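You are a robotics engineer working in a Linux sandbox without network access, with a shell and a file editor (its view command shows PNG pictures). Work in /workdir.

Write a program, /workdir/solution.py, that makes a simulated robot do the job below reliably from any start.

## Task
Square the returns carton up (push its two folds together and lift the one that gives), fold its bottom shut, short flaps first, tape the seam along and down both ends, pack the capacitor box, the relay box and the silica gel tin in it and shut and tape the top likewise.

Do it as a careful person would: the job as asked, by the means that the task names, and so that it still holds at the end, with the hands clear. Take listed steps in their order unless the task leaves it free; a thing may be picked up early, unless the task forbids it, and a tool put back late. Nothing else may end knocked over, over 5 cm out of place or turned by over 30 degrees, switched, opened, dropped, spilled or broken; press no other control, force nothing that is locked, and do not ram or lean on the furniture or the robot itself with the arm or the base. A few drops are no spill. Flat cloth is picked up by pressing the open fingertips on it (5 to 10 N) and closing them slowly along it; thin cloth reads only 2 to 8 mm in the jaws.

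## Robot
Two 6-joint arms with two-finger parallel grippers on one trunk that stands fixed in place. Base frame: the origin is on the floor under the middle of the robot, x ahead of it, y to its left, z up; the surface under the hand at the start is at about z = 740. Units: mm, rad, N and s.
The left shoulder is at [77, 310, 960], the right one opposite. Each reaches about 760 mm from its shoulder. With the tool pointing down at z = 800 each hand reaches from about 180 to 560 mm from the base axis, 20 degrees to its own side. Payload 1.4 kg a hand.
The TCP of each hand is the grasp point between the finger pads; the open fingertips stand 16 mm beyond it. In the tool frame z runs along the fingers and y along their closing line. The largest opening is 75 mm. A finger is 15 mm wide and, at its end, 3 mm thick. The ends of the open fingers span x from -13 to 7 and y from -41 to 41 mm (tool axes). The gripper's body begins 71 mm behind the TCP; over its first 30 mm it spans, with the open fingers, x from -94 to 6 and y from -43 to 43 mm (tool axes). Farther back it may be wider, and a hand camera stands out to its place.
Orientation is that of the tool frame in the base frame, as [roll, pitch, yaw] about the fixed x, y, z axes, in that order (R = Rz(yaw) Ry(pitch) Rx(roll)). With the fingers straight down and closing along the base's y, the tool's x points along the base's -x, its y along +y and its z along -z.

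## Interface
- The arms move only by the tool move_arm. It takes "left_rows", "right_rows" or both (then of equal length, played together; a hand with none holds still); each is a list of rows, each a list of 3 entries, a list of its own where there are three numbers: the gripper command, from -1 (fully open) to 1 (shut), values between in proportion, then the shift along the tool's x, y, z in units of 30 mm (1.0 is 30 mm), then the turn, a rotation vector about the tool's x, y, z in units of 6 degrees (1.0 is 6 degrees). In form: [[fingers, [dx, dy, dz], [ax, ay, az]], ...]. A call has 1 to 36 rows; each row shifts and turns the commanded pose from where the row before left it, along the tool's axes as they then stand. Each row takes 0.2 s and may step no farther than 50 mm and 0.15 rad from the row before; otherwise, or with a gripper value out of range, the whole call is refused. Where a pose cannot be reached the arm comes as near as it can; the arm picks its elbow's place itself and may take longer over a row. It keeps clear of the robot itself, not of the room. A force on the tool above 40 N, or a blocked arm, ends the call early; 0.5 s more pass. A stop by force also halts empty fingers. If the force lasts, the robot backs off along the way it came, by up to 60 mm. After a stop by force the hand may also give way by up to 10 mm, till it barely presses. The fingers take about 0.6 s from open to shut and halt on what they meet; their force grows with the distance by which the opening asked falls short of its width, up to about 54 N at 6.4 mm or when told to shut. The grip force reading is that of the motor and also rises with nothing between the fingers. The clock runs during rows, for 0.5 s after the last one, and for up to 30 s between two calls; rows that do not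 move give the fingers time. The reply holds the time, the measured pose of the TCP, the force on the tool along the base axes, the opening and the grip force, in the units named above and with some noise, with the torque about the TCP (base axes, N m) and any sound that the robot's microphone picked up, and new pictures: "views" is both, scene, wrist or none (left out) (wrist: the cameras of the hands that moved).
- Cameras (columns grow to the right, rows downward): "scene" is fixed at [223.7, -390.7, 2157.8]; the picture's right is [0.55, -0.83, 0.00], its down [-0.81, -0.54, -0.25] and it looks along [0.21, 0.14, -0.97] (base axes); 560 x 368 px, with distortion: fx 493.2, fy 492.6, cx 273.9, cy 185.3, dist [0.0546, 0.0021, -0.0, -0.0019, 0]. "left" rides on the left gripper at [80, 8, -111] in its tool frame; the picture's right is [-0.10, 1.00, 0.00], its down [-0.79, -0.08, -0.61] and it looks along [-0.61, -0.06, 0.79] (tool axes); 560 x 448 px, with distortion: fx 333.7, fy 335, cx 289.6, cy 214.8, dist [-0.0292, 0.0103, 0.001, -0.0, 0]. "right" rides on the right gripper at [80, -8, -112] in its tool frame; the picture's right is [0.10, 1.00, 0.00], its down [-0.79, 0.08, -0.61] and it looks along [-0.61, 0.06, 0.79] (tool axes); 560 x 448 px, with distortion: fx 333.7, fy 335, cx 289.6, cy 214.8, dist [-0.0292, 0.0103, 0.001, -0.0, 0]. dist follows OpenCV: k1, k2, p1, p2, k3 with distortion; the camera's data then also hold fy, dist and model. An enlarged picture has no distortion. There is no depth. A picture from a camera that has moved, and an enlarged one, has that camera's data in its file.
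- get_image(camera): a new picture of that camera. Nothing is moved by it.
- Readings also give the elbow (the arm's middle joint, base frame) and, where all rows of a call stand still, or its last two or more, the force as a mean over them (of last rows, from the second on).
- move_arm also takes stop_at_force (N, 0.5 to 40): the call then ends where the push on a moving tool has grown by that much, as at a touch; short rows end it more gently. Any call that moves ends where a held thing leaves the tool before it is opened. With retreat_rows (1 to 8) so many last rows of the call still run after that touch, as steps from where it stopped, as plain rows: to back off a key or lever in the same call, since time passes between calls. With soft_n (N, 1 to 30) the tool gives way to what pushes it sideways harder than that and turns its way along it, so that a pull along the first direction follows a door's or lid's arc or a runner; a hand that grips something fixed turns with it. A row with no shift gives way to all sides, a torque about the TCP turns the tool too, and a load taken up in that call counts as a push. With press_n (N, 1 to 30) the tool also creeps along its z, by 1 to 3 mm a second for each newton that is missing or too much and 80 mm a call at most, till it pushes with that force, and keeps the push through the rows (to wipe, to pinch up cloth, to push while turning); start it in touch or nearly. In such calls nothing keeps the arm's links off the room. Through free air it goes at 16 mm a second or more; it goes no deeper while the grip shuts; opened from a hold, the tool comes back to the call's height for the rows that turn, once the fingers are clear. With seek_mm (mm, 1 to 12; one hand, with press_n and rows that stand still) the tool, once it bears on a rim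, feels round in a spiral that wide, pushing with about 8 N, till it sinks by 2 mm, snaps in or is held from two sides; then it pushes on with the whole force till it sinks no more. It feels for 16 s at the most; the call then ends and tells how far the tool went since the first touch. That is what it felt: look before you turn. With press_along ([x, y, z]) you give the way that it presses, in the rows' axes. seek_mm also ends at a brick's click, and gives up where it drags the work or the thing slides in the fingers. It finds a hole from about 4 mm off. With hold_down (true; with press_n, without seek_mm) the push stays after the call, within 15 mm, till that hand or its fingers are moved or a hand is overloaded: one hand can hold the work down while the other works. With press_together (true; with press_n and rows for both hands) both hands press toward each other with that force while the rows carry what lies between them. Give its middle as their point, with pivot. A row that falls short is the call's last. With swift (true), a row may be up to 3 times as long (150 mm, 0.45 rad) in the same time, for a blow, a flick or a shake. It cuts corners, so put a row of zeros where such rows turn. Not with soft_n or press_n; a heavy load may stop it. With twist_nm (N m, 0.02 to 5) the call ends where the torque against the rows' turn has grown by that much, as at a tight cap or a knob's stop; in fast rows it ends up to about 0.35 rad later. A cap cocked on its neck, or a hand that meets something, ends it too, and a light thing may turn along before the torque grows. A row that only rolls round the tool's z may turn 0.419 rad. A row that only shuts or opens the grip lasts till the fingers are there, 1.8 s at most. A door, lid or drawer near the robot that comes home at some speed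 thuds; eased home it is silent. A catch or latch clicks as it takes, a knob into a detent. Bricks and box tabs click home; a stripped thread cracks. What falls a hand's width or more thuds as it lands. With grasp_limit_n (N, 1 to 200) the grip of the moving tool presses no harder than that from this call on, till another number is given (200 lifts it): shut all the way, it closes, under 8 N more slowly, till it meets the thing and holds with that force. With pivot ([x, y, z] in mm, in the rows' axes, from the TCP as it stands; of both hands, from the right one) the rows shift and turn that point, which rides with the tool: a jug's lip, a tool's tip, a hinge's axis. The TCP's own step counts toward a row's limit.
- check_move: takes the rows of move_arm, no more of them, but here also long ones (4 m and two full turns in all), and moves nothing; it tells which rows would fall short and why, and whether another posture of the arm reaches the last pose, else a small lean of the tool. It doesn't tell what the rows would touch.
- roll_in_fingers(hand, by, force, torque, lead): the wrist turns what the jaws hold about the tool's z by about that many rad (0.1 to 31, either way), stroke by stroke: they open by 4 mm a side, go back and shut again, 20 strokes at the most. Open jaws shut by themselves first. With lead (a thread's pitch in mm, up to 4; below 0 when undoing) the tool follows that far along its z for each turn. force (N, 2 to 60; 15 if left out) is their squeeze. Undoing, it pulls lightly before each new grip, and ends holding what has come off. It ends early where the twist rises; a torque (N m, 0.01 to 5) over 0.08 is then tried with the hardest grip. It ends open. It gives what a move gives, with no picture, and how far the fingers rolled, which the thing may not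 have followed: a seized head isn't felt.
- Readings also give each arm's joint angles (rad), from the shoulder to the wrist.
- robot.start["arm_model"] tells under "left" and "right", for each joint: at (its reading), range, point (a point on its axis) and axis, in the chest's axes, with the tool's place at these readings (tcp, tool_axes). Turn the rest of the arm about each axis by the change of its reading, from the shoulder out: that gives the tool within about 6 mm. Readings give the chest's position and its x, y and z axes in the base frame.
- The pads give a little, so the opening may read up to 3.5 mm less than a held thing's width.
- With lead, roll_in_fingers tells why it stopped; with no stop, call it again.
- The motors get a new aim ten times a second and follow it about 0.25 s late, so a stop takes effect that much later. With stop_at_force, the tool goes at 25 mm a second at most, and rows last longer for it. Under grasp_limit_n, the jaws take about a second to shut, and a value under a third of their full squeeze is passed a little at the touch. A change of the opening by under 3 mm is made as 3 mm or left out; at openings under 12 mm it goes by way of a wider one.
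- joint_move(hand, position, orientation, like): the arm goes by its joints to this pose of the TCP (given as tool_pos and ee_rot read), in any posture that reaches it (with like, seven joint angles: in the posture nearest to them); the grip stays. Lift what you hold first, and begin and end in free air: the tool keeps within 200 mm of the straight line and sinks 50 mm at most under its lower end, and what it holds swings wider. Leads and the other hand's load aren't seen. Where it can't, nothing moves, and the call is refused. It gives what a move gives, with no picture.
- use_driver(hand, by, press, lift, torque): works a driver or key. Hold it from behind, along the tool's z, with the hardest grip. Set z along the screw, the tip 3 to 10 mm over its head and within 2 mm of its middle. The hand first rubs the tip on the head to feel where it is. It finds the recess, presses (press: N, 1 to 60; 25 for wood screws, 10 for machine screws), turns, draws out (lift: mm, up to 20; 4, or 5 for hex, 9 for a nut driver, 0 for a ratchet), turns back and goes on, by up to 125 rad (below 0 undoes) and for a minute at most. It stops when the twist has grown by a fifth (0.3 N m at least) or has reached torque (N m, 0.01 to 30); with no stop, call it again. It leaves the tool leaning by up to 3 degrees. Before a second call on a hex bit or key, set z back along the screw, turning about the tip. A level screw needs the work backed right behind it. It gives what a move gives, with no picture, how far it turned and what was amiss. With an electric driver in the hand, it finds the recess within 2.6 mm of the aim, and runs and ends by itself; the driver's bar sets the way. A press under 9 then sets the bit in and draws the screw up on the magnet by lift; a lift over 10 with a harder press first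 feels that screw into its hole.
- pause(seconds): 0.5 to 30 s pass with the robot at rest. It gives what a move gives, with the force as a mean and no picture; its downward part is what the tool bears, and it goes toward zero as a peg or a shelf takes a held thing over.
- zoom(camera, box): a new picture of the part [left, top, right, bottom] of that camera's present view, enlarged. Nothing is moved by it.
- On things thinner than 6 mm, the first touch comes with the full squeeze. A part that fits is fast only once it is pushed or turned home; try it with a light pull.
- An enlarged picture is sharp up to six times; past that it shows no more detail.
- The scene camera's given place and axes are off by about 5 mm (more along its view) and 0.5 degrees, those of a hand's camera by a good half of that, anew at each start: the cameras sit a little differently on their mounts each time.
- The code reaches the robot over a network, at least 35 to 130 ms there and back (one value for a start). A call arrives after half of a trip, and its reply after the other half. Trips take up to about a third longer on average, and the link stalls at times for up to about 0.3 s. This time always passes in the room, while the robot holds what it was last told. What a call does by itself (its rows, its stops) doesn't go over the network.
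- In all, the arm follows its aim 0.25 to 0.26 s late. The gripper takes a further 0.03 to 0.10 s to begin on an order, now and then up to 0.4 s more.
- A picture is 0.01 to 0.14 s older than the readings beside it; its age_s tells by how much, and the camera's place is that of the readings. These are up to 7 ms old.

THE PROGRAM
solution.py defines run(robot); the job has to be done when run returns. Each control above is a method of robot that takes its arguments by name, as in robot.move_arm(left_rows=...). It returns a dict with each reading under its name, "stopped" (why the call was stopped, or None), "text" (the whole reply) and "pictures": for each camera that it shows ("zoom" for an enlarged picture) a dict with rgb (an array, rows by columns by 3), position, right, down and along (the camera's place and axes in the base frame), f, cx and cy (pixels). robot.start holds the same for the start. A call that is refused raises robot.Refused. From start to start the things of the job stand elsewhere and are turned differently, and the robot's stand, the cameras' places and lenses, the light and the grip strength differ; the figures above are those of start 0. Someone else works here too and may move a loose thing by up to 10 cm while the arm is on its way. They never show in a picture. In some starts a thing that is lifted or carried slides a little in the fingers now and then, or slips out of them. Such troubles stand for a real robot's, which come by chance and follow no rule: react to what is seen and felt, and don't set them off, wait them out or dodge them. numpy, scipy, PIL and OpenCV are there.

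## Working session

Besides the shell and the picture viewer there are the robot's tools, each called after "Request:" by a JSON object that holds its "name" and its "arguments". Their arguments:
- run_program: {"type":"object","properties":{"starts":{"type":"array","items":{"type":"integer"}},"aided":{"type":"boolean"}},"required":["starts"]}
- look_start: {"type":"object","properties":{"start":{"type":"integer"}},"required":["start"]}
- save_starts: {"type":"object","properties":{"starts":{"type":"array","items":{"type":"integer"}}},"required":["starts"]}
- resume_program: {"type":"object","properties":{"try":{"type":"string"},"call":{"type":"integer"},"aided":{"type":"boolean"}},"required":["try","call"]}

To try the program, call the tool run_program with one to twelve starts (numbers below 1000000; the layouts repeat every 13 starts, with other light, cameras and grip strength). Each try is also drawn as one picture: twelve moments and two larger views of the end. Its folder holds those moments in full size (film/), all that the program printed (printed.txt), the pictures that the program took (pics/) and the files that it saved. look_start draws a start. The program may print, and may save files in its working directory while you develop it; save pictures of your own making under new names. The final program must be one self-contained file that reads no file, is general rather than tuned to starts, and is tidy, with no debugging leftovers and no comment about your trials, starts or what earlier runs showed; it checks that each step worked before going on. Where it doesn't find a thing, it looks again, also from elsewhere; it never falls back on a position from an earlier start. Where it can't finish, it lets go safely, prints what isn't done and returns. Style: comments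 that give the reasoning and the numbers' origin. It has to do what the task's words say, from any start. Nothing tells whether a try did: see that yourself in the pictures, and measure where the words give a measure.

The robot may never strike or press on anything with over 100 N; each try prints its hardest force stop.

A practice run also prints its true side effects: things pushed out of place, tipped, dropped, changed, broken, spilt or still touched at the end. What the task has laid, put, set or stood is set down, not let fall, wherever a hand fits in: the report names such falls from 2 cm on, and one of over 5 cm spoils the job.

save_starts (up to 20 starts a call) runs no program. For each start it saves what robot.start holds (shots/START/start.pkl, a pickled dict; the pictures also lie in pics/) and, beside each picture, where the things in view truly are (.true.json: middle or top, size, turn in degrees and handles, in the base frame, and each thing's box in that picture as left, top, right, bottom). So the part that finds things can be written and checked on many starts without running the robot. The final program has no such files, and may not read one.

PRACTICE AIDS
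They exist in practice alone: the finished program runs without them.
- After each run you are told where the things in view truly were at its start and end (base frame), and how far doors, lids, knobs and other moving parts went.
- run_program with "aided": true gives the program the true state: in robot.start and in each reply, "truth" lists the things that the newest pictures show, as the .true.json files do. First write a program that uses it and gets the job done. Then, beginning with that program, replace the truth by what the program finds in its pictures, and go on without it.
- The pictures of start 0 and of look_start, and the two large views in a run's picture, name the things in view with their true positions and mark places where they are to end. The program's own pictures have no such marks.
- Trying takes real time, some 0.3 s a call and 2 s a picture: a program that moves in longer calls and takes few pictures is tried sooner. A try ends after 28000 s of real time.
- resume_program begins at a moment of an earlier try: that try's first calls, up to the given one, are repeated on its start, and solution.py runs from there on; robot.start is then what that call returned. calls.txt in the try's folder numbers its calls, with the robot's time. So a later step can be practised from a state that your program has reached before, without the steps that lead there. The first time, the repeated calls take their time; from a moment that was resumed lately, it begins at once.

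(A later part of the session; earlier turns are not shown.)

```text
truly, at the start (base frame, mm): returns carton middle [453.0, -290.0, 742.0], turned -6.0 degrees; capacitor box middle [602.0, 11.0, 768.0], turned -33.0 degrees; returns carton inside top [449.0, -335.0, 828.0], turned -6.0 degrees; relay box middle [466.0, 74.0, 766.0], turned -95.0 degrees; silica gel tin middle [348.0, 63.0, 771.0], turned 110.0 degrees; returns carton left wall middle [418.0, -287.0, 749.0], turned to 2.0 degrees (shut 90.0, open 0.0); returns carton left bottom flap middle [409.0, -376.0, 749.0], turned to 0.0 degrees (shut 90.0, open 0.0); returns carton left top flap middle [427.0, -197.0, 749.0], turned to 0.0 degrees (shut 90.0, open 0.0); returns carton front bottom flap middle [444.0, -384.0, 742.0], turned to 0.0 degrees (shut 90.0, open 0.0); returns carton front top flap middle [462.0, -197.0, 742.0], turned to 0.0 degrees (shut 90.0, open 0.0); returns board middle [464.0, 74.0, 744.0], turned -95.0 degrees; returns carton back wall middle [622.0, -307.0, 752.0], turned to 178.0 degrees (shut 90.0, open 0.0); returns carton back bottom flap middle [613.0, -400.0, 752.0], turned to 0.0 degrees (shut 90.0, open 0.0)
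truly, at the end (base frame, mm): returns carton middle [522.0, -122.0, 792.0], turned -49.0 degrees; returns carton left top flap middle [406.0, -120.0, 839.0], turned to 89.9 degrees (shut 90.0, open 0.0); returns carton left wall middle [378.0, -88.0, 792.0], turned to 89.0 degrees (shut 90.0, open 0.0); returns carton front top flap middle [490.0, -151.0, 843.0], turned to 90.1 degrees (shut 90.0, open 0.0); returns carton left bottom flap middle [406.0, -120.0, 745.0], turned to 89.7 degrees (shut 90.0, open 0.0); returns carton back top flap middle [425.0, -210.0, 843.0], turned to 90.2 degrees (shut 90.0, open 0.0); red tape gun middle [504.0, -665.0, 769.0], turned 14.0 degrees; returns board middle [464.0, 74.0, 744.0], turned -95.0 degrees; returns carton back wall middle [393.0, -238.0, 792.0], turned to 91.0 degrees (shut 90.0, open 0.0); returns carton front bottom flap middle [490.0, -151.0, 742.0], turned to 90.0 degrees (shut 90.0, open 0.0); returns carton back bottom flap middle [425.0, -210.0, 742.0], turned to 90.0 degrees (shut 90.0, open 0.0); returns carton right top flap middle [508.0, -240.0, 839.0], turned to 89.9 degrees (shut 90.0, open 0.0); returns carton right wall middle [537.0, -272.0, 792.0], turned to 89.0 degrees (shut 90.0, open 0.0)
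truly, parts that move: returns carton left wall turns from 90 (shut) to 0 (open) degrees: 2 at the start, 2 to 128.2 on the way, 89 at the end; returns carton left bottom flap turns from 90 (shut) to 0 (open) degrees: 0 at the start, -19.4 to 119.4 on the way, 89.7 at the end; returns carton left top flap turns from 90 (shut) to 0 (open) degrees: 0 at the start, 0 to 108.3 on the way, 89.9 at the end; returns carton front bottom flap turns from 90 (shut) to 0 (open) degrees: 0 at the start, -11.3 to 90.3 on the way, 90 at the end; returns carton front top flap turns from 90 (shut) to 0 (open) degrees: 0 at the start, -17.5 to 90.1 on the way, 90.1 at the end; returns carton back wall turns from 90 (shut) to 0 (open) degrees: 178 at the start, 51.8 to 178 on the way, 91 at the end; returns carton back bottom flap turns from 90 (shut) to 0 (open) degrees: 0 at the start, -9.5 to 90.3 on the way, 90 at the end; returns carton back top flap turns from 90 (shut) to 0 (open) degrees: 0 at the start, -4.7 to 90.3 on the way, 90.2 at the end
Trying to tape the bottom: the tape does not cover the seam and both ends.
Trying to tape the bottom: the tape does not cover the seam and both ends.
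The carton is packed and taped.

start 153: the program ran to its end; ended at 1339 s after 528 calls; force stops 0; side effects: none; picture: runs/111_start153/film.png
truly, at the start (base frame, mm): returns carton middle [425.0, -95.0, 742.0], turned -68.0 degrees; capacitor box middle [579.0, 131.0, 769.0], turned 138.0 degrees; returns carton inside top [383.0, -112.0, 828.0], turned -68.0 degrees; relay box middle [448.0, 200.0, 766.0], turned -92.0 degrees; silica gel tin middle [369.0, 128.0, 771.0], turned -112.0 degrees; returns carton left bottom flap middle [328.0, -96.0, 749.0], turned to 0.0 degrees (shut 90.0, open 0.0); returns carton front bottom flap middle [337.0, -130.0, 742.0], turned to 0.0 degrees (shut 90.0, open 0.0); returns carton left wall middle [412.0, -63.0, 749.0], turned to 2.0 degrees (shut 90.0, open 0.0); returns board middle [446.0, 200.0, 744.0], turned -92.0 degrees; returns carton left top flap middle [495.0, -29.0, 749.0], turned to 0.0 degrees (shut 90.0, open 0.0); returns carton back bottom flap middle [400.0, -288.0, 752.0], turned to 0.0 degrees (shut 90.0, open 0.0); returns carton front top flap middle [512.0, -61.0, 742.0], turned to 0.0 degrees (shut 90.0, open 0.0); returns carton back wall middle [487.0, -253.0, 752.0], turned to 178.0 degrees (shut 90.0, open 0.0); returns carton back top flap middle [574.0, -219.0, 752.0], turned to 0.0 degrees (shut 90.0, open 0.0)
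truly, at the end (base frame, mm): returns carton middle [517.0, -119.0, 792.0], turned -54.0 degrees; returns carton left wall middle [375.0, -74.0, 792.0], turned to 88.9 degrees (shut 90.0, open 0.0); returns carton left top flap middle [401.0, -108.0, 839.0], turned to 90.0 degrees (shut 90.0, open 0.0); returns carton left bottom flap middle [401.0, -108.0, 745.0], turned to 89.7 degrees (shut 90.0, open 0.0); returns board middle [446.0, 200.0, 744.0], turned -92.0 degrees; returns carton front top flap middle [482.0, -145.0, 843.0], turned to 90.3 degrees (shut 90.0, open 0.0); returns carton back top flap middle [413.0, -199.0, 843.0], turned to 90.2 degrees (shut 90.0, open 0.0); returns carton front bottom flap middle [482.0, -145.0, 742.0], turned to 90.0 degrees (shut 90.0, open 0.0); returns carton back bottom flap middle [413.0, -199.0, 742.0], turned to 90.0 degrees (shut 90.0, open 0.0); returns carton back wall middle [379.0, -225.0, 792.0], turned to 91.1 degrees (shut 90.0, open 0.0); red tape gun middle [491.0, -527.0, 769.0], turned -14.0 degrees; returns carton right top flap middle [494.0, -236.0, 839.0], turned to 90.0 degrees (shut 90.0, open 0.0); returns carton right wall middle [520.0, -270.0, 792.0], turned to 88.9 degrees (shut 90.0, open 0.0)
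truly, parts that move: returns carton left bottom flap turns from 90 (shut) to 0 (open) degrees: 0 at the start, -18.9 to 127 on the way, 89.7 at the end; returns carton front bottom flap turns from 90 (shut) to 0 (open) degrees: 0 at the start, -10 to 90.3 on the way, 90 at the end; returns carton left wall turns from 90 (shut) to 0 (open) degrees: 2 at the start, 2 to 128.1 on the way, 88.9 at the end; returns carton left top flap turns from 90 (shut) to 0 (open) degrees: 0 at the start, 0 to 117 on the way, 90 at the end; returns carton back bottom flap turns from 90 (shut) to 0 (open) degrees: 0 at the start, -10.2 to 90.3 on the way, 90 at the end; returns carton front top flap turns from 90 (shut) to 0 (open) degrees: 0 at the start, -16.7 to 90.3 on the way, 90.3 at the end; returns carton back wall turns from 90 (shut) to 0 (open) degrees: 178 at the start, 51.9 to 178 on the way, 91.1 at the end; returns carton back top flap turns from 90 (shut) to 0 (open) degrees: 0 at the start, -2 to 90.3 on the way, 90.2 at the end
Trying to pack the capacitor box: an arm was stopped on its way.
Trying to pack the capacitor box: the capacitor box is not in the hand.
The carton is packed and taped.

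start 154: the program ran to its end; ended at 1461 s after 578 calls; force stops 0; side effects: none; picture: runs/111_start154/film.png
truly, at the start (base frame, mm): returns carton middle [520.0, -140.0, 742.0], turned -90.0 degrees; capacitor box middle [646.0, 77.0, 769.0], turned -45.0 degrees; returns carton inside top [475.0, -140.0, 828.0], turned -90.0 degrees; relay box middle [532.0, 140.0, 766.0], turned -90.0 degrees; silica gel tin middle [417.0, 123.0, 771.0], turned 75.0 degrees; returns carton front bottom flap middle [426.0, -140.0, 742.0], turned to 0.0 degrees (shut 90.0, open 0.0); returns carton back bottom flap middle [426.0, -310.0, 752.0], turned to 0.0 degrees (shut 90.0, open 0.0); returns carton left bottom flap middle [430.0, -105.0, 749.0], turned to 0.0 degrees (shut 90.0, open 0.0); returns carton left wall middle [520.0, -105.0, 749.0], turned to 2.0 degrees (shut 90.0, open 0.0); returns carton back wall middle [520.0, -310.0, 752.0], turned to 178.0 degrees (shut 90.0, open 0.0); returns carton front top flap middle [614.0, -140.0, 742.0], turned to 0.0 degrees (shut 90.0, open 0.0); returns carton left top flap middle [610.0, -105.0, 749.0], turned to 0.0 degrees (shut 90.0, open 0.0); returns carton back top flap middle [614.0, -310.0, 752.0], turned to 0.0 degrees (shut 90.0, open 0.0); returns board middle [530.0, 140.0, 744.0], turned -90.0 degrees
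truly, at the end (base frame, mm): returns carton middle [519.0, -123.0, 792.0], turned -52.0 degrees; red tape gun middle [552.0, -580.0, 769.0], turned 0.0 degrees; returns carton right top flap middle [500.0, -238.0, 839.0], turned to 90.0 degrees (shut 90.0, open 0.0); returns board middle [530.0, 140.0, 744.0], turned -90.0 degrees; returns carton right wall middle [527.0, -272.0, 792.0], turned to 89.9 degrees (shut 90.0, open 0.0); returns carton back top flap middle [417.0, -204.0, 843.0], turned to 90.2 degrees (shut 90.0, open 0.0); returns carton back wall middle [383.0, -231.0, 792.0], turned to 90.1 degrees (shut 90.0, open 0.0); returns carton left top flap middle [402.0, -115.0, 839.0], turned to 90.0 degrees (shut 90.0, open 0.0); returns carton left wall middle [375.0, -82.0, 792.0], turned to 89.9 degrees (shut 90.0, open 0.0); returns carton front top flap middle [485.0, -150.0, 843.0], turned to 90.3 degrees (shut 90.0, open 0.0); returns carton back bottom flap middle [417.0, -204.0, 742.0], turned to 90.0 degrees (shut 90.0, open 0.0); returns carton left bottom flap middle [402.0, -115.0, 745.0], turned to 89.7 degrees (shut 90.0, open 0.0)
truly, parts that move: returns carton front bottom flap turns from 90 (shut) to 0 (open) degrees: 0 at the start, -8.6 to 90.3 on the way, 90 at the end; returns carton back bottom flap turns from 90 (shut) to 0 (open) degrees: 0 at the start, -10.2 to 90.3 on the way, 90 at the end; returns carton left bottom flap turns from 90 (shut) to 0 (open) degrees: 0 at the start, -18.7 to 125.8 on the way, 89.7 at the end; returns carton left wall turns from 90 (shut) to 0 (open) degrees: 2 at the start, 2 to 129.2 on the way, 89.9 at the end; returns carton back wall turns from 90 (shut) to 0 (open) degrees: 178 at the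 start, 50.8 to 178 on the way, 90.1 at the end; returns carton front top flap turns from 90 (shut) to 0 (open) degrees: 0 at the start, -11.7 to 90.3 on the way, 90.3 at the end; returns carton left top flap turns from 90 (shut) to 0 (open) degrees: 0 at the start, 0 to 115.3 on the way, 90 at the end; returns carton back top flap turns from 90 (shut) to 0 (open) degrees: 0 at the start, -1.2 to 90.3 on the way, 90.2 at the end
Trying to pack the relay box: the relay box is not where it was.
Trying to pack the relay box: the relay box is not in the hand.
The carton is packed and taped.

start 155: the program ran to its end; ended at 1433 s after 556 calls; force stops 0; side effects: none; picture: runs/111_start155/film.png
truly, at the start (base frame, mm): capacitor box middle [714.0, 235.0, 765.0], turned -141.0 degrees; returns carton inside top [435.0, -142.0, 828.0], turned -91.0 degrees; relay box middle [562.0, 145.0, 766.0], turned -66.0 degrees; silica gel tin middle [528.0, 26.0, 768.0], turned 131.0 degrees; returns carton left bottom flap middle [390.0, -106.0, 749.0], turned to 0.0 degrees (shut 90.0, open 0.0); returns carton front bottom flap middle [386.0, -141.0, 742.0], turned to 0.0 degrees (shut 90.0, open 0.0); returns carton back bottom flap middle [384.0, -311.0, 752.0], turned to 0.0 degrees (shut 90.0, open 0.0); returns carton left wall middle [480.0, -107.0, 749.0], turned to 2.0 degrees (shut 90.0, open 0.0); returns carton back wall middle [478.0, -312.0, 752.0], turned to 178.0 degrees (shut 90.0, open 0.0); returns carton left top flap middle [570.0, -108.0, 749.0], turned to 0.0 degrees (shut 90.0, open 0.0); returns carton front top flap middle [573.0, -143.0, 742.0], turned to 0.0 degrees (shut 90.0, open 0.0); returns carton back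 top flap middle [571.0, -313.0, 752.0], turned to 0.0 degrees (shut 90.0, open 0.0)
truly, at the end (base frame, mm): returns carton middle [531.0, -114.0, 792.0], turned -52.0 degrees; returns carton left top flap middle [415.0, -106.0, 839.0], turned to 90.0 degrees (shut 90.0, open 0.0); returns carton left wall middle [388.0, -72.0, 792.0], turned to 89.1 degrees (shut 90.0, open 0.0); returns carton back top flap middle [429.0, -196.0, 843.0], turned to 90.2 degrees (shut 90.0, open 0.0); returns carton left bottom flap middle [415.0, -106.0, 745.0], turned to 89.7 degrees (shut 90.0, open 0.0); returns carton front top flap middle [496.0, -141.0, 843.0], turned to 90.3 degrees (shut 90.0, open 0.0); red tape gun middle [543.0, -573.0, 769.0], turned -4.0 degrees; returns carton back wall middle [395.0, -223.0, 792.0], turned to 90.9 degrees (shut 90.0, open 0.0); returns carton back bottom flap middle [429.0, -196.0, 742.0], turned to 90.0 degrees (shut 90.0, open 0.0); returns carton front bottom flap middle [496.0, -141.0, 742.0], turned to 90.0 degrees (shut 90.0, open 0.0); returns carton right top flap middle [510.0, -231.0, 839.0], turned to 90.0 degrees (shut 90.0, open 0.0); returns carton right wall middle [537.0, -265.0, 792.0], turned to 89.1 degrees (shut 90.0, open 0.0); returns board middle [560.0, 144.0, 744.0], turned -66.0 degrees
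truly, parts that move: returns carton left bottom flap turns from 90 (shut) to 0 (open) degrees: 0 at the start, -20.2 to 121.9 on the way, 89.7 at the end; returns carton front bottom flap turns from 90 (shut) to 0 (open) degrees: 0 at the start, -7.3 to 90.3 on the way, 90 at the end; returns carton back bottom flap turns from 90 (shut) to 0 (open) degrees: 0 at the start, -11 to 90.3 on the way, 90 at the end; returns carton left wall turns from 90 (shut) to 0 (open) degrees: 2 at the start, 2 to 131.8 on the way, 89.1 at the end; returns carton back wall turns from 90 (shut) to 0 (open) degrees: 178 at the start, 48.2 to 178 on the way, 90.9 at the end; returns carton left top flap turns from 90 (shut) to 0 (open) degrees: 0 at the start, 0 to 109.7 on the way, 90 at the end; returns carton front top flap turns from 90 (shut) to 0 (open) degrees: 0 at the start, -15.9 to 90.3 on the way, 90.3 at the end; returns carton back top flap turns from 90 (shut) to 0 (open) degrees: 0 at the start, 0 to 90.3 on the way, 90.2 at the end
Trying to pack the capacitor box: the carton has been moved.
Trying to pack the silica gel tin: the silica gel tin is not where it was.
The carton is packed and taped.

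start 156: the program ran to its end; ended at 1397 s after 543 calls; force stops 0; side effects: none; picture: runs/111_start156/film.png
truly, at the start (base frame, mm): returns carton middle [520.0, -148.0, 742.0], turned -115.0 degrees; capacitor box middle [608.0, 157.0, 769.0], turned 88.0 degrees; returns carton inside top [480.0, -129.0, 828.0], turned -115.0 degrees; relay box middle [476.0, 171.0, 766.0], turned -70.0 degrees; silica gel tin middle [333.0, 102.0, 767.0], turned -41.0 degrees; returns carton back bottom flap middle [364.0, -262.0, 752.0], turned to 0.0 degrees (shut 90.0, open 0.0); returns carton front bottom flap middle [435.0, -108.0, 742.0], turned to 0.0 degrees (shut 90.0, open 0.0); returns carton left bottom flap middle [453.0, -78.0, 749.0], turned to 0.0 degrees (shut 90.0, open 0.0); returns carton back wall middle [449.0, -302.0, 752.0], turned to 178.0 degrees (shut 90.0, open 0.0); returns carton left wall middle [535.0, -116.0, 749.0], turned to 2.0 degrees (shut 90.0, open 0.0); returns carton back top flap middle [534.0, -341.0, 752.0], turned to 0.0 degrees (shut 90.0, open 0.0); returns board middle [474.0, 170.0, 744.0], turned -70.0 degrees; returns carton front top flap middle [605.0, -187.0, 742.0], turned to 0.0 degrees (shut 90.0, open 0.0); returns carton left top flap middle [617.0, -154.0, 749.0], turned to 0.0 degrees (shut 90.0, open 0.0)
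truly, at the end (base frame, mm): returns carton middle [521.0, -117.0, 792.0], turned -54.0 degrees; red tape gun middle [470.0, -602.0, 769.0], turned -4.0 degrees; returns board middle [474.0, 170.0, 744.0], turned -70.0 degrees; returns carton right top flap middle [498.0, -233.0, 839.0], turned to 90.0 degrees (shut 90.0, open 0.0); returns carton right wall middle [524.0, -268.0, 792.0], turned to 88.8 degrees (shut 90.0, open 0.0); returns carton left top flap middle [406.0, -106.0, 839.0], turned to 90.0 degrees (shut 90.0, open 0.0); returns carton back top flap middle [418.0, -197.0, 843.0], turned to 90.2 degrees (shut 90.0, open 0.0); returns carton left wall middle [380.0, -71.0, 792.0], turned to 88.8 degrees (shut 90.0, open 0.0); returns carton back wall middle [383.0, -222.0, 792.0], turned to 91.2 degrees (shut 90.0, open 0.0); returns carton front top flap middle [486.0, -142.0, 843.0], turned to 90.3 degrees (shut 90.0, open 0.0); returns carton back bottom flap middle [418.0, -197.0, 742.0], turned to 90.0 degrees (shut 90.0, open 0.0); returns carton left bottom flap middle [406.0, -106.0, 745.0], turned to 89.7 degrees (shut 90.0, open 0.0)
truly, parts that move: returns carton back bottom flap turns from 90 (shut) to 0 (open) degrees: 0 at the start, -11.5 to 90.3 on the way, 90 at the end; returns carton front bottom flap turns from 90 (shut) to 0 (open) degrees: 0 at the start, -8.5 to 90.3 on the way, 90 at the end; returns carton left bottom flap turns from 90 (shut) to 0 (open) degrees: 0 at the start, -19.1 to 122.4 on the way, 89.7 at the end; returns carton back wall turns from 90 (shut) to 0 (open) degrees: 178 at the start, 49.6 to 178 on the way, 91.2 at the end; returns carton left wall turns from 90 (shut) to 0 (open) degrees: 2 at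 the start, 2 to 130.4 on the way, 88.8 at the end; returns carton back top flap turns from 90 (shut) to 0 (open) degrees: 0 at the start, -1.7 to 90.3 on the way, 90.2 at the end; returns carton front top flap turns from 90 (shut) to 0 (open) degrees: 0 at the start, -18.6 to 90.3 on the way, 90.3 at the end; returns carton left top flap turns from 90 (shut) to 0 (open) degrees: 0 at the start, 0 to 111 on the way, 90 at the end
Trying to pack the capacitor box: the capacitor box is not in the hand.
The carton is packed and taped.

start 157: the program ran to its end; ended at 678 s after 335 calls; force stops 1, the hardest at 40 N; side effects: none; picture: runs/111_start157/film.png
truly, at the start (base frame, mm): returns carton middle [414.0, -127.0, 742.0], turned -115.0 degrees; capacitor box middle [470.0, 149.0, 769.0], turned 34.0 degrees; returns carton inside top [374.0, -108.0, 828.0], turned -115.0 degrees; relay box middle [350.0, 190.0, 766.0], turned -103.0 degrees; silica gel tin middle [309.0, 97.0, 768.0], turned 163.0 degrees; returns carton back wall middle [341.0, -281.0, 752.0], turned to 178.0 degrees (shut 90.0, open 0.0); returns carton back bottom flap middle [257.0, -240.0, 752.0], turned to 0.0 degrees (shut 90.0, open 0.0); returns board middle [348.0, 191.0, 744.0], turned -103.0 degrees; returns carton front bottom flap middle [330.0, -87.0, 742.0], turned to 0.0 degrees (shut 90.0, open 0.0); returns carton right wall middle [326.0, -312.0, 745.0], turned to 2.0 degrees (shut 90.0, open 0.0); returns carton left wall middle [429.0, -95.0, 749.0], turned to 2.0 degrees (shut 90.0, open 0.0); returns carton right bottom flap middle [245.0, -274.0, 745.0], turned to -0.0 degrees (shut 90.0, open 0.0); returns carton left bottom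 flap middle [348.0, -57.0, 749.0], turned to 0.0 degrees (shut 90.0, open 0.0); returns carton back top flap middle [426.0, -321.0, 752.0], turned to 0.0 degrees (shut 90.0, open 0.0); returns carton front top flap middle [499.0, -168.0, 742.0], turned to 0.0 degrees (shut 90.0, open 0.0); returns carton right top flap middle [407.0, -351.0, 745.0], turned to -0.0 degrees (shut 90.0, open 0.0)
truly, at the end (base frame, mm): returns carton middle [387.0, -120.0, 876.0], turned -155.0 degrees; capacitor box middle [470.0, 149.0, 769.0], turned 34.0 degrees; returns carton inside top [423.0, -199.0, 921.0], turned -155.0 degrees; relay box middle [350.0, 190.0, 766.0], turned -103.0 degrees; silica gel tin middle [309.0, 97.0, 768.0], turned 163.0 degrees; returns carton front bottom flap middle [378.0, -101.0, 965.0], turned to -29.3 degrees (shut 90.0, open 0.0); returns carton right bottom flap middle [326.0, -243.0, 964.0], turned to 19.1 degrees (shut 90.0, open 0.0); returns carton back bottom flap middle [461.0, -278.0, 970.0], turned to -1.5 degrees (shut 90.0, open 0.0); returns carton right wall middle [313.0, -249.0, 876.0], turned to 90.7 degrees (shut 90.0, open 0.0); returns carton left bottom flap middle [535.0, -148.0, 966.0], turned to -1.2 degrees (shut 90.0, open 0.0); returns carton back wall middle [461.0, -277.0, 876.0], turned to 89.3 degrees (shut 90.0, open 0.0); returns carton left wall middle [535.0, -148.0, 876.0], turned to 90.7 degrees (shut 90.0, open 0.0); returns carton right top flap middle [313.0, -249.0, 787.0], turned to -0.1 degrees (shut 90.0, open 0.0); returns carton front top flap middle [387.0, -121.0, 783.0], turned to 1.0 degrees (shut 90.0, open 0.0); returns carton back top flap middle [461.0, -278.0, 783.0], turned to -0.6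 degrees (shut 90.0, open 0.0); returns carton left top flap middle [535.0, -148.0, 787.0], turned to -1.1 degrees (shut 90.0, open 0.0)
truly, parts that move: returns carton back wall turns from 90 (shut) to 0 (open) degrees: 178 at the start, 45 to 178 on the way, 89.3 at the end; returns carton back bottom flap turns from 90 (shut) to 0 (open) degrees: 0 at the start, -10.7 to 5.5 on the way, -1.5 at the end; returns carton front bottom flap turns from 90 (shut) to 0 (open) degrees: 0 at the start, -52.8 to 14.7 on the way, -29.3 at the end; returns carton right wall turns from 90 (shut) to 0 (open) degrees: 2 at the start, 2 to 135 on the way, 90.7 at the end; returns carton left wall turns from 90 (shut) to 0 (open) degrees: 2 at the start, 2 to 135 on the way, 90.7 at the end; returns carton right bottom flap turns from 90 (shut) to 0 (open) degrees: -0 at the start, -0.7 to 55.9 on the way, 19.1 at the end; returns carton left bottom flap turns from 90 (shut) to 0 (open) degrees: 0 at the start, -6 to 0.4 on the way, -1.2 at the end; returns carton back top flap turns from 90 (shut) to 0 (open) degrees: 0 at the start, -2.5 to 13 on the way, -0.6 at the end
Trying to square it up: a flap is not in the jaws.
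Trying to square it up: a flap is not in the jaws.
Trying to square it up: the carton does not stay square.
Trying to square it up: the carton does not stay square.
Trying to fold the bottom's short flaps: the carton does not stay square.
Trying to fold the bottom's short flaps: the carton does not stay square.
Trying to fold the bottom's short flaps: the carton has been moved.
Trying to fold the bottom's short flaps: a flap is not in the jaws.
Trying to fold the bottom's short flaps: the carton has been moved.
Trying to fold the bottom's short flaps: the carton has been moved.
Trying to fold the bottom's short flaps: the carton has been moved.
Not done: fold the bottom's short flaps, fold the bottom's far flap, fold the bottom's near flap, tape the bottom, turn it over, pack the capacitor box, pack the relay box, pack the silica gel tin, fold the top's short flaps, fold the top's far flap, fold the top's near flap, tape the top, put the tape gun back.

start 158: the program ran to its end; ended at 1453 s after 586 calls; force stops 0; side effects: none; picture: runs/111_start158/film.png
truly, at the start (base frame, mm): capacitor box middle [422.0, 82.0, 767.0], turned -87.0 degrees; returns carton inside top [443.0, -137.0, 828.0], turned -102.0 degrees; relay box middle [549.0, 168.0, 766.0], turned -68.0 degrees; silica gel tin middle [411.0, 208.0, 770.0], turned -26.0 degrees; returns carton back bottom flap middle [361.0, -293.0, 752.0], turned to 0.0 degrees (shut 90.0, open 0.0); returns carton front bottom flap middle [395.0, -127.0, 742.0], turned to 0.0 degrees (shut 90.0, open 0.0); returns carton left bottom flap middle [406.0, -93.0, 749.0], turned to 0.0 degrees (shut 90.0, open 0.0); returns carton back wall middle [453.0, -312.0, 752.0], turned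 to 178.0 degrees (shut 90.0, open 0.0); returns carton left wall middle [494.0, -111.0, 749.0], turned to 2.0 degrees (shut 90.0, open 0.0); returns carton back top flap middle [545.0, -331.0, 752.0], turned to 0.0 degrees (shut 90.0, open 0.0); returns carton front top flap middle [579.0, -164.0, 742.0], turned to 0.0 degrees (shut 90.0, open 0.0); returns carton left top flap middle [582.0, -129.0, 749.0], turned to 0.0 degrees (shut 90.0, open 0.0); returns board middle [547.0, 168.0, 744.0], turned -68.0 degrees
truly, at the end (base frame, mm): returns carton middle [532.0, -125.0, 792.0], turned -55.0 degrees; returns carton left wall middle [392.0, -76.0, 792.0], turned to 88.8 degrees (shut 90.0, open 0.0); returns carton left top flap middle [417.0, -111.0, 839.0], turned to 89.9 degrees (shut 90.0, open 0.0); returns carton left bottom flap middle [417.0, -111.0, 745.0], turned to 89.7 degrees (shut 90.0, open 0.0); returns carton front top flap middle [497.0, -150.0, 843.0], turned to 90.2 degrees (shut 90.0, open 0.0); returns carton back top flap middle [427.0, -202.0, 843.0], turned to 90.2 degrees (shut 90.0, open 0.0); returns carton front bottom flap middle [497.0, -150.0, 742.0], turned to 90.0 degrees (shut 90.0, open 0.0); returns carton back bottom flap middle [427.0, -202.0, 742.0], turned to 90.0 degrees (shut 90.0, open 0.0); returns carton back wall middle [392.0, -227.0, 792.0], turned to 91.2 degrees (shut 90.0, open 0.0); returns board middle [547.0, 168.0, 744.0], turned -68.0 degrees; red tape gun middle [517.0, -608.0, 769.0], turned 21.0 degrees; returns carton right top flap middle [506.0, -241.0, 839.0], turned to 89.9 degrees (shut 90.0, open 0.0); returns carton right wall middle [532.0, -276.0, 792.0], turned to 88.8 degrees (shut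 90.0, open 0.0)
truly, parts that move: returns carton back bottom flap turns from 90 (shut) to 0 (open) degrees: 0 at the start, -10.5 to 90.3 on the way, 90 at the end; returns carton front bottom flap turns from 90 (shut) to 0 (open) degrees: 0 at the start, -10.5 to 90.3 on the way, 90 at the end; returns carton left bottom flap turns from 90 (shut) to 0 (open) degrees: 0 at the start, -18.5 to 121.9 on the way, 89.7 at the end; returns carton back wall turns from 90 (shut) to 0 (open) degrees: 178 at the start, 53.4 to 178 on the way, 91.2 at the end; returns carton left wall turns from 90 (shut) to 0 (open) degrees: 2 at the start, 2 to 126.6 on the way, 88.8 at the end; returns carton back top flap turns from 90 (shut) to 0 (open) degrees: 0 at the start, -2.4 to 90.3 on the way, 90.2 at the end; returns carton front top flap turns from 90 (shut) to 0 (open) degrees: 0 at the start, -18.5 to 90.2 on the way, 90.2 at the end; returns carton left top flap turns from 90 (shut) to 0 (open) degrees: 0 at the start, 0 to 114.3 on the way, 89.9 at the end
Trying to tape the bottom: an arm was stopped on its way.
The carton is packed and taped.

start 159: the program ran to its end; ended at 1475 s after 603 calls; force stops 0; side effects: none; picture: runs/111_start159/film.png
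truly, at the start (base frame, mm): returns carton middle [476.0, -154.0, 742.0], turned -54.0 degrees; capacitor box middle [585.0, 170.0, 769.0], turned 16.0 degrees; returns carton inside top [440.0, -180.0, 828.0], turned -54.0 degrees; relay box middle [505.0, 101.0, 766.0], turned -76.0 degrees; silica gel tin middle [374.0, 95.0, 771.0], turned 38.0 degrees; returns carton left bottom flap middle [383.0, -178.0, 749.0], turned to 0.0 degrees (shut 90.0, open 0.0); returns carton front bottom flap middle [400.0, -209.0, 742.0], turned to 0.0 degrees (shut 90.0, open 0.0); returns carton left wall middle [456.0, -126.0, 749.0], turned to 2.0 degrees (shut 90.0, open 0.0); returns carton back bottom flap middle [500.0, -347.0, 752.0], turned to 0.0 degrees (shut 90.0, open 0.0); returns carton left top flap middle [529.0, -73.0, 749.0], turned to 0.0 degrees (shut 90.0, open 0.0); returns carton back wall middle [576.0, -292.0, 752.0], turned to 178.0 degrees (shut 90.0, open 0.0); returns carton front top flap middle [552.0, -99.0, 742.0], turned to 0.0 degrees (shut 90.0, open 0.0); returns carton back top flap middle [652.0, -237.0, 752.0], turned to 0.0 degrees (shut 90.0, open 0.0); returns board middle [503.0, 101.0, 744.0], turned -76.0 degrees
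truly, at the end (base frame, mm): returns carton middle [517.0, -131.0, 792.0], turned -51.0 degrees; returns carton left wall middle [374.0, -93.0, 792.0], turned to 88.8 degrees (shut 90.0, open 0.0); returns carton left top flap middle [402.0, -126.0, 839.0], turned to 90.0 degrees (shut 90.0, open 0.0); returns carton left bottom flap middle [402.0, -126.0, 745.0], turned to 89.7 degrees (shut 90.0, open 0.0); returns carton front top flap middle [484.0, -159.0, 843.0], turned to 90.3 degrees (shut 90.0, open 0.0); returns board middle [503.0, 101.0, 744.0], turned -76.0 degrees; returns carton back top flap middle [418.0, -217.0, 843.0], turned to 90.2 degrees (shut 90.0, open 0.0); returns carton front bottom flap middle [484.0, -159.0, 742.0], turned to 90.0 degrees (shut 90.0, open 0.0); returns carton back wall middle [385.0, -244.0, 792.0], turned to 91.2 degrees (shut 90.0, open 0.0); returns carton back bottom flap middle [418.0, -217.0, 742.0], turned to 90.0 degrees (shut 90.0, open 0.0); red tape gun middle [499.0, -665.0, 769.0], turned -10.0 degrees; returns carton right top flap middle [500.0, -249.0, 839.0], turned to 90.0 degrees (shut 90.0, open 0.0); returns carton right wall middle [528.0, -282.0, 792.0], turned to 88.8 degrees (shut 90.0, open 0.0)
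truly, parts that move: returns carton left bottom flap turns from 90 (shut) to 0 (open) degrees: 0 at the start, -19.1 to 119 on the way, 89.7 at the end; returns carton front bottom flap turns from 90 (shut) to 0 (open) degrees: 0 at the start, -8.1 to 90.3 on the way, 90 at the end; returns carton left wall turns from 90 (shut) to 0 (open) degrees: 2 at the start, 2 to 127.9 on the way, 88.8 at the end; returns carton back bottom flap turns from 90 (shut) to 0 (open) degrees: 0 at the start, -10.6 to 90.3 on the way, 90 at the end; returns carton left top flap turns from 90 (shut) to 0 (open) degrees: 0 at the start, 0 to 110.5 on the way, 90 at the end; returns carton back wall turns from 90 (shut) to 0 (open) degrees: 178 at the start, 52.1 to 178 on the way, 91.2 at the end; returns carton front top flap turns from 90 (shut) to 0 (open) degrees: 0 at the start, -16.5 to 90.3 on the way, 90.3 at the end; returns carton back top flap turns from 90 (shut) to 0 (open) degrees: 0 at the start, -1.9 to 90.3 on the way, 90.2 at the end
Trying to pack the capacitor box: there was no room to pass the capacitor box on.
Trying to pack the capacitor box: the capacitor box is not where it was.
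Trying to pack the capacitor box: an arm was stopped on its way.
Trying to pack the capacitor box: the capacitor box is not in the hand.
The carton is packed and taped.

start 160: the program ran to its end; ended at 289 s after 158 calls; force stops 0; side effects: none; picture: runs/111_start160/film.png
truly, at the start (base frame, mm): returns carton middle [429.0, -274.0, 742.0], turned -98.0 degrees; capacitor box middle [499.0, -38.0, 769.0], turned -115.0 degrees; returns carton inside top [385.0, -268.0, 828.0], turned -98.0 degrees; relay box middle [448.0, 64.0, 766.0], turned -110.0 degrees; silica gel tin middle [293.0, 137.0, 763.0], turned 147.0 degrees; returns carton front bottom flap middle [336.0, -261.0, 742.0], turned to 0.0 degrees (shut 90.0, open 0.0); returns carton left bottom flap middle [345.0, -227.0, 749.0], turned to 0.0 degrees (shut 90.0, open 0.0); returns carton back bottom flap middle [312.0, -429.0, 752.0], turned to 0.0 degrees (shut 90.0, open 0.0); returns carton left wall middle [434.0, -239.0, 749.0], turned to 2.0 degrees (shut 90.0, open 0.0); returns carton back wall middle [405.0, -442.0, 752.0], turned to 178.0 degrees (shut 90.0, open 0.0); returns carton left top flap middle [523.0, -252.0, 749.0], turned to 0.0 degrees (shut 90.0, open 0.0); returns carton front top flap middle [522.0, -288.0, 742.0], turned to 0.0 degrees (shut 90.0, open 0.0); returns carton back top flap middle [498.0, -456.0, 752.0], turned to 0.0 degrees (shut 90.0, open 0.0); returns board middle [446.0, 65.0, 744.0], turned -110.0 degrees
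truly, at the end (base frame, mm): returns carton middle [380.0, -259.0, 742.0], turned -79.0 degrees; capacitor box middle [499.0, -38.0, 769.0], turned -115.0 degrees; returns carton inside top [336.0, -268.0, 828.0], turned -79.0 degrees; relay box middle [448.0, 64.0, 766.0], turned -110.0 degrees; silica gel tin middle [293.0, 137.0, 763.0], turned 147.0 degrees; returns carton back bottom flap middle [303.0, -357.0, 895.0], turned to 0.0 degrees (shut 90.0, open 0.0); returns carton right bottom flap middle [323.0, -436.0, 817.0], turned to -0.0 degrees (shut 90.0, open 0.0); returns carton back wall middle [395.0, -339.0, 895.0], turned to 118.8 degrees (shut 90.0, open 0.0); returns carton right wall middle [411.0, -419.0, 817.0], turned to 61.2 degrees (shut 90.0, open 0.0); returns board middle [446.0, 65.0, 744.0], turned -110.0 degrees; returns carton front bottom flap middle [288.0, -277.0, 742.0], turned to 0.1 degrees (shut 90.0, open 0.0); returns carton back top flap middle [488.0, -321.0, 895.0], turned to -0.0 degrees (shut 90.0, open 0.0); returns carton right top flap middle [499.0, -401.0, 817.0], turned to -0.0 degrees (shut 90.0, open 0.0); returns carton left bottom flap middle [276.0, -197.0, 819.0], turned to 0.0 degrees (shut 90.0, open 0.0); red tape gun middle [442.0, -699.0, 769.0], turned 9.0 degrees; returns carton left wall middle [364.0, -180.0, 819.0], turned to 61.2 degrees (shut 90.0, open 0.0)
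truly, parts that move: returns carton front bottom flap turns from 90 (shut) to 0 (open) degrees: 0 at the start, 0 to 0.1 on the way, 0.1 at the end; returns carton left bottom flap turns from 90 (shut) to 0 (open) degrees: 0 at the start, 0 to 0 on the way, 0 at the end; returns carton back bottom flap turns from 90 (shut) to 0 (open) degrees: 0 at the start, 0 to 0 on the way, 0 at the end; returns carton left wall turns from 90 (shut) to 0 (open) degrees: 2 at the start, 2 to 117.4 on the way, 61.2 at the end; returns carton back wall turns from 90 (shut) to 0 (open) degrees: 178 at the start, 62.6 to 178 on the way, 118.8 at the end; returns carton left top flap turns from 90 (shut) to 0 (open) degrees: 0 at the start, 0 to 1.4 on the way, 1.3 at the end; returns carton front top flap turns from 90 (shut) to 0 (open) degrees: 0 at the start, 0 to 0 on the way, 0 at the end; returns carton back top flap turns from 90 (shut) to 0 (open) degrees: 0 at the start, 0 to 0 on the way, -0 at the end
Trying to stand it up: a pose is out of the right arm's reach.
Trying to stand it up: a pose is out of the right arm's reach.
Trying to stand it up: a pose is out of the right arm's reach.
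Trying to stand it up: a pose is out of the right arm's reach.
Trying to stand it up: a pose is out of the right arm's reach.
Trying to stand it up: a pose is out of the right arm's reach.
Trying to stand it up: a pose is out of the right arm's reach.
Not done: stand it up, square it up, fold the bottom's short flaps, fold the bottom's far flap, fold the bottom's near flap, tape the bottom, turn it over, pack the capacitor box, pack the relay box, pack the silica gel tin, fold the top's short flaps, fold the top's far flap, fold the top's near flap, tape the top, put the tape gun back.
```

```bash
cd /workdir; ls runs/111_start157 runs/111_start157/film; head -c 600 runs/111_start157/calls.txt; cat dev/trace.py
```

```text
runs/111_start157:
calls.txt
film
film.png
pics
printed.txt
solution.py

runs/111_start157/film:
00_0s.png
01_15s.png
02_54s.png
03_71s.png
04_108s.png
05_138s.png
06_207s.png
07_265s.png
08_330s.png
09_414s.png
10_580s.png
11_678s.png
1 1.8 s move_arm
2 2.0 s get_image
3 2.1 s get_image
4 2.4 s zoom
5 5.4 s move_arm
6 6.5 s pause
7 6.7 s get_image
8 9.5 s move_arm
9 10.6 s pause
10 10.8 s get_image
11 14.8 s move_arm
12 16.0 s pause
13 16.2 s get_image
14 18.4 s move_arm
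15 19.6 s pause
16 19.7 s get_image
17 25.1 s move_arm
18 26.3 s pause
19 26.4 s get_image
20 29.1 s move_arm
21 30.2 s pause
22 30.3 s get_image
23 34.8 s move_arm
24 37.9 s move_arm
25 39.1 s pause
26 39.2 s get_image
27 41.7 s move_arm
28 42.8 s pause
29 43.0 s get_image
30 48.5 s move_arm
31 49.7 s pause
32 49.8 s get_image
33 53.5 s move_arm
34 54.7 s # trace.py RUN_startS t0 t1: tips per call
import sys;sys.path.insert(0,'/workdir/dev')
from dbg import *
f=open(f'/workdir/runs/{sys.argv[1]}/log.pkl','rb');t0,t1=map(float,sys.argv[2:4]);hs=[h for h in HANDS if len(sys.argv)<5 or h[0] in sys.argv[4]]
try:
  while 1:
    c,g,r=pickle.load(f)
    if r['clock']>t1:break
    if r['clock']>t0:
        o=f"{r['clock']:.0f}"
        for h in hs:
            R=Rotation.from_euler('xyz',r[h+'_ee_rot']).as_matrix();p=vec(*r[h+'_tool_pos'])+R@FINGERTIP
            o+=f" | {p.round(1)} cmd {(c[h][0]+c[h][1]@FINGERTIP).round().astype(int)} F{np.round(r[h+'_wrist_force']).astype(int)} w{r[h+'_grip_width']}"
        print(o)
except EOFError:pass
```

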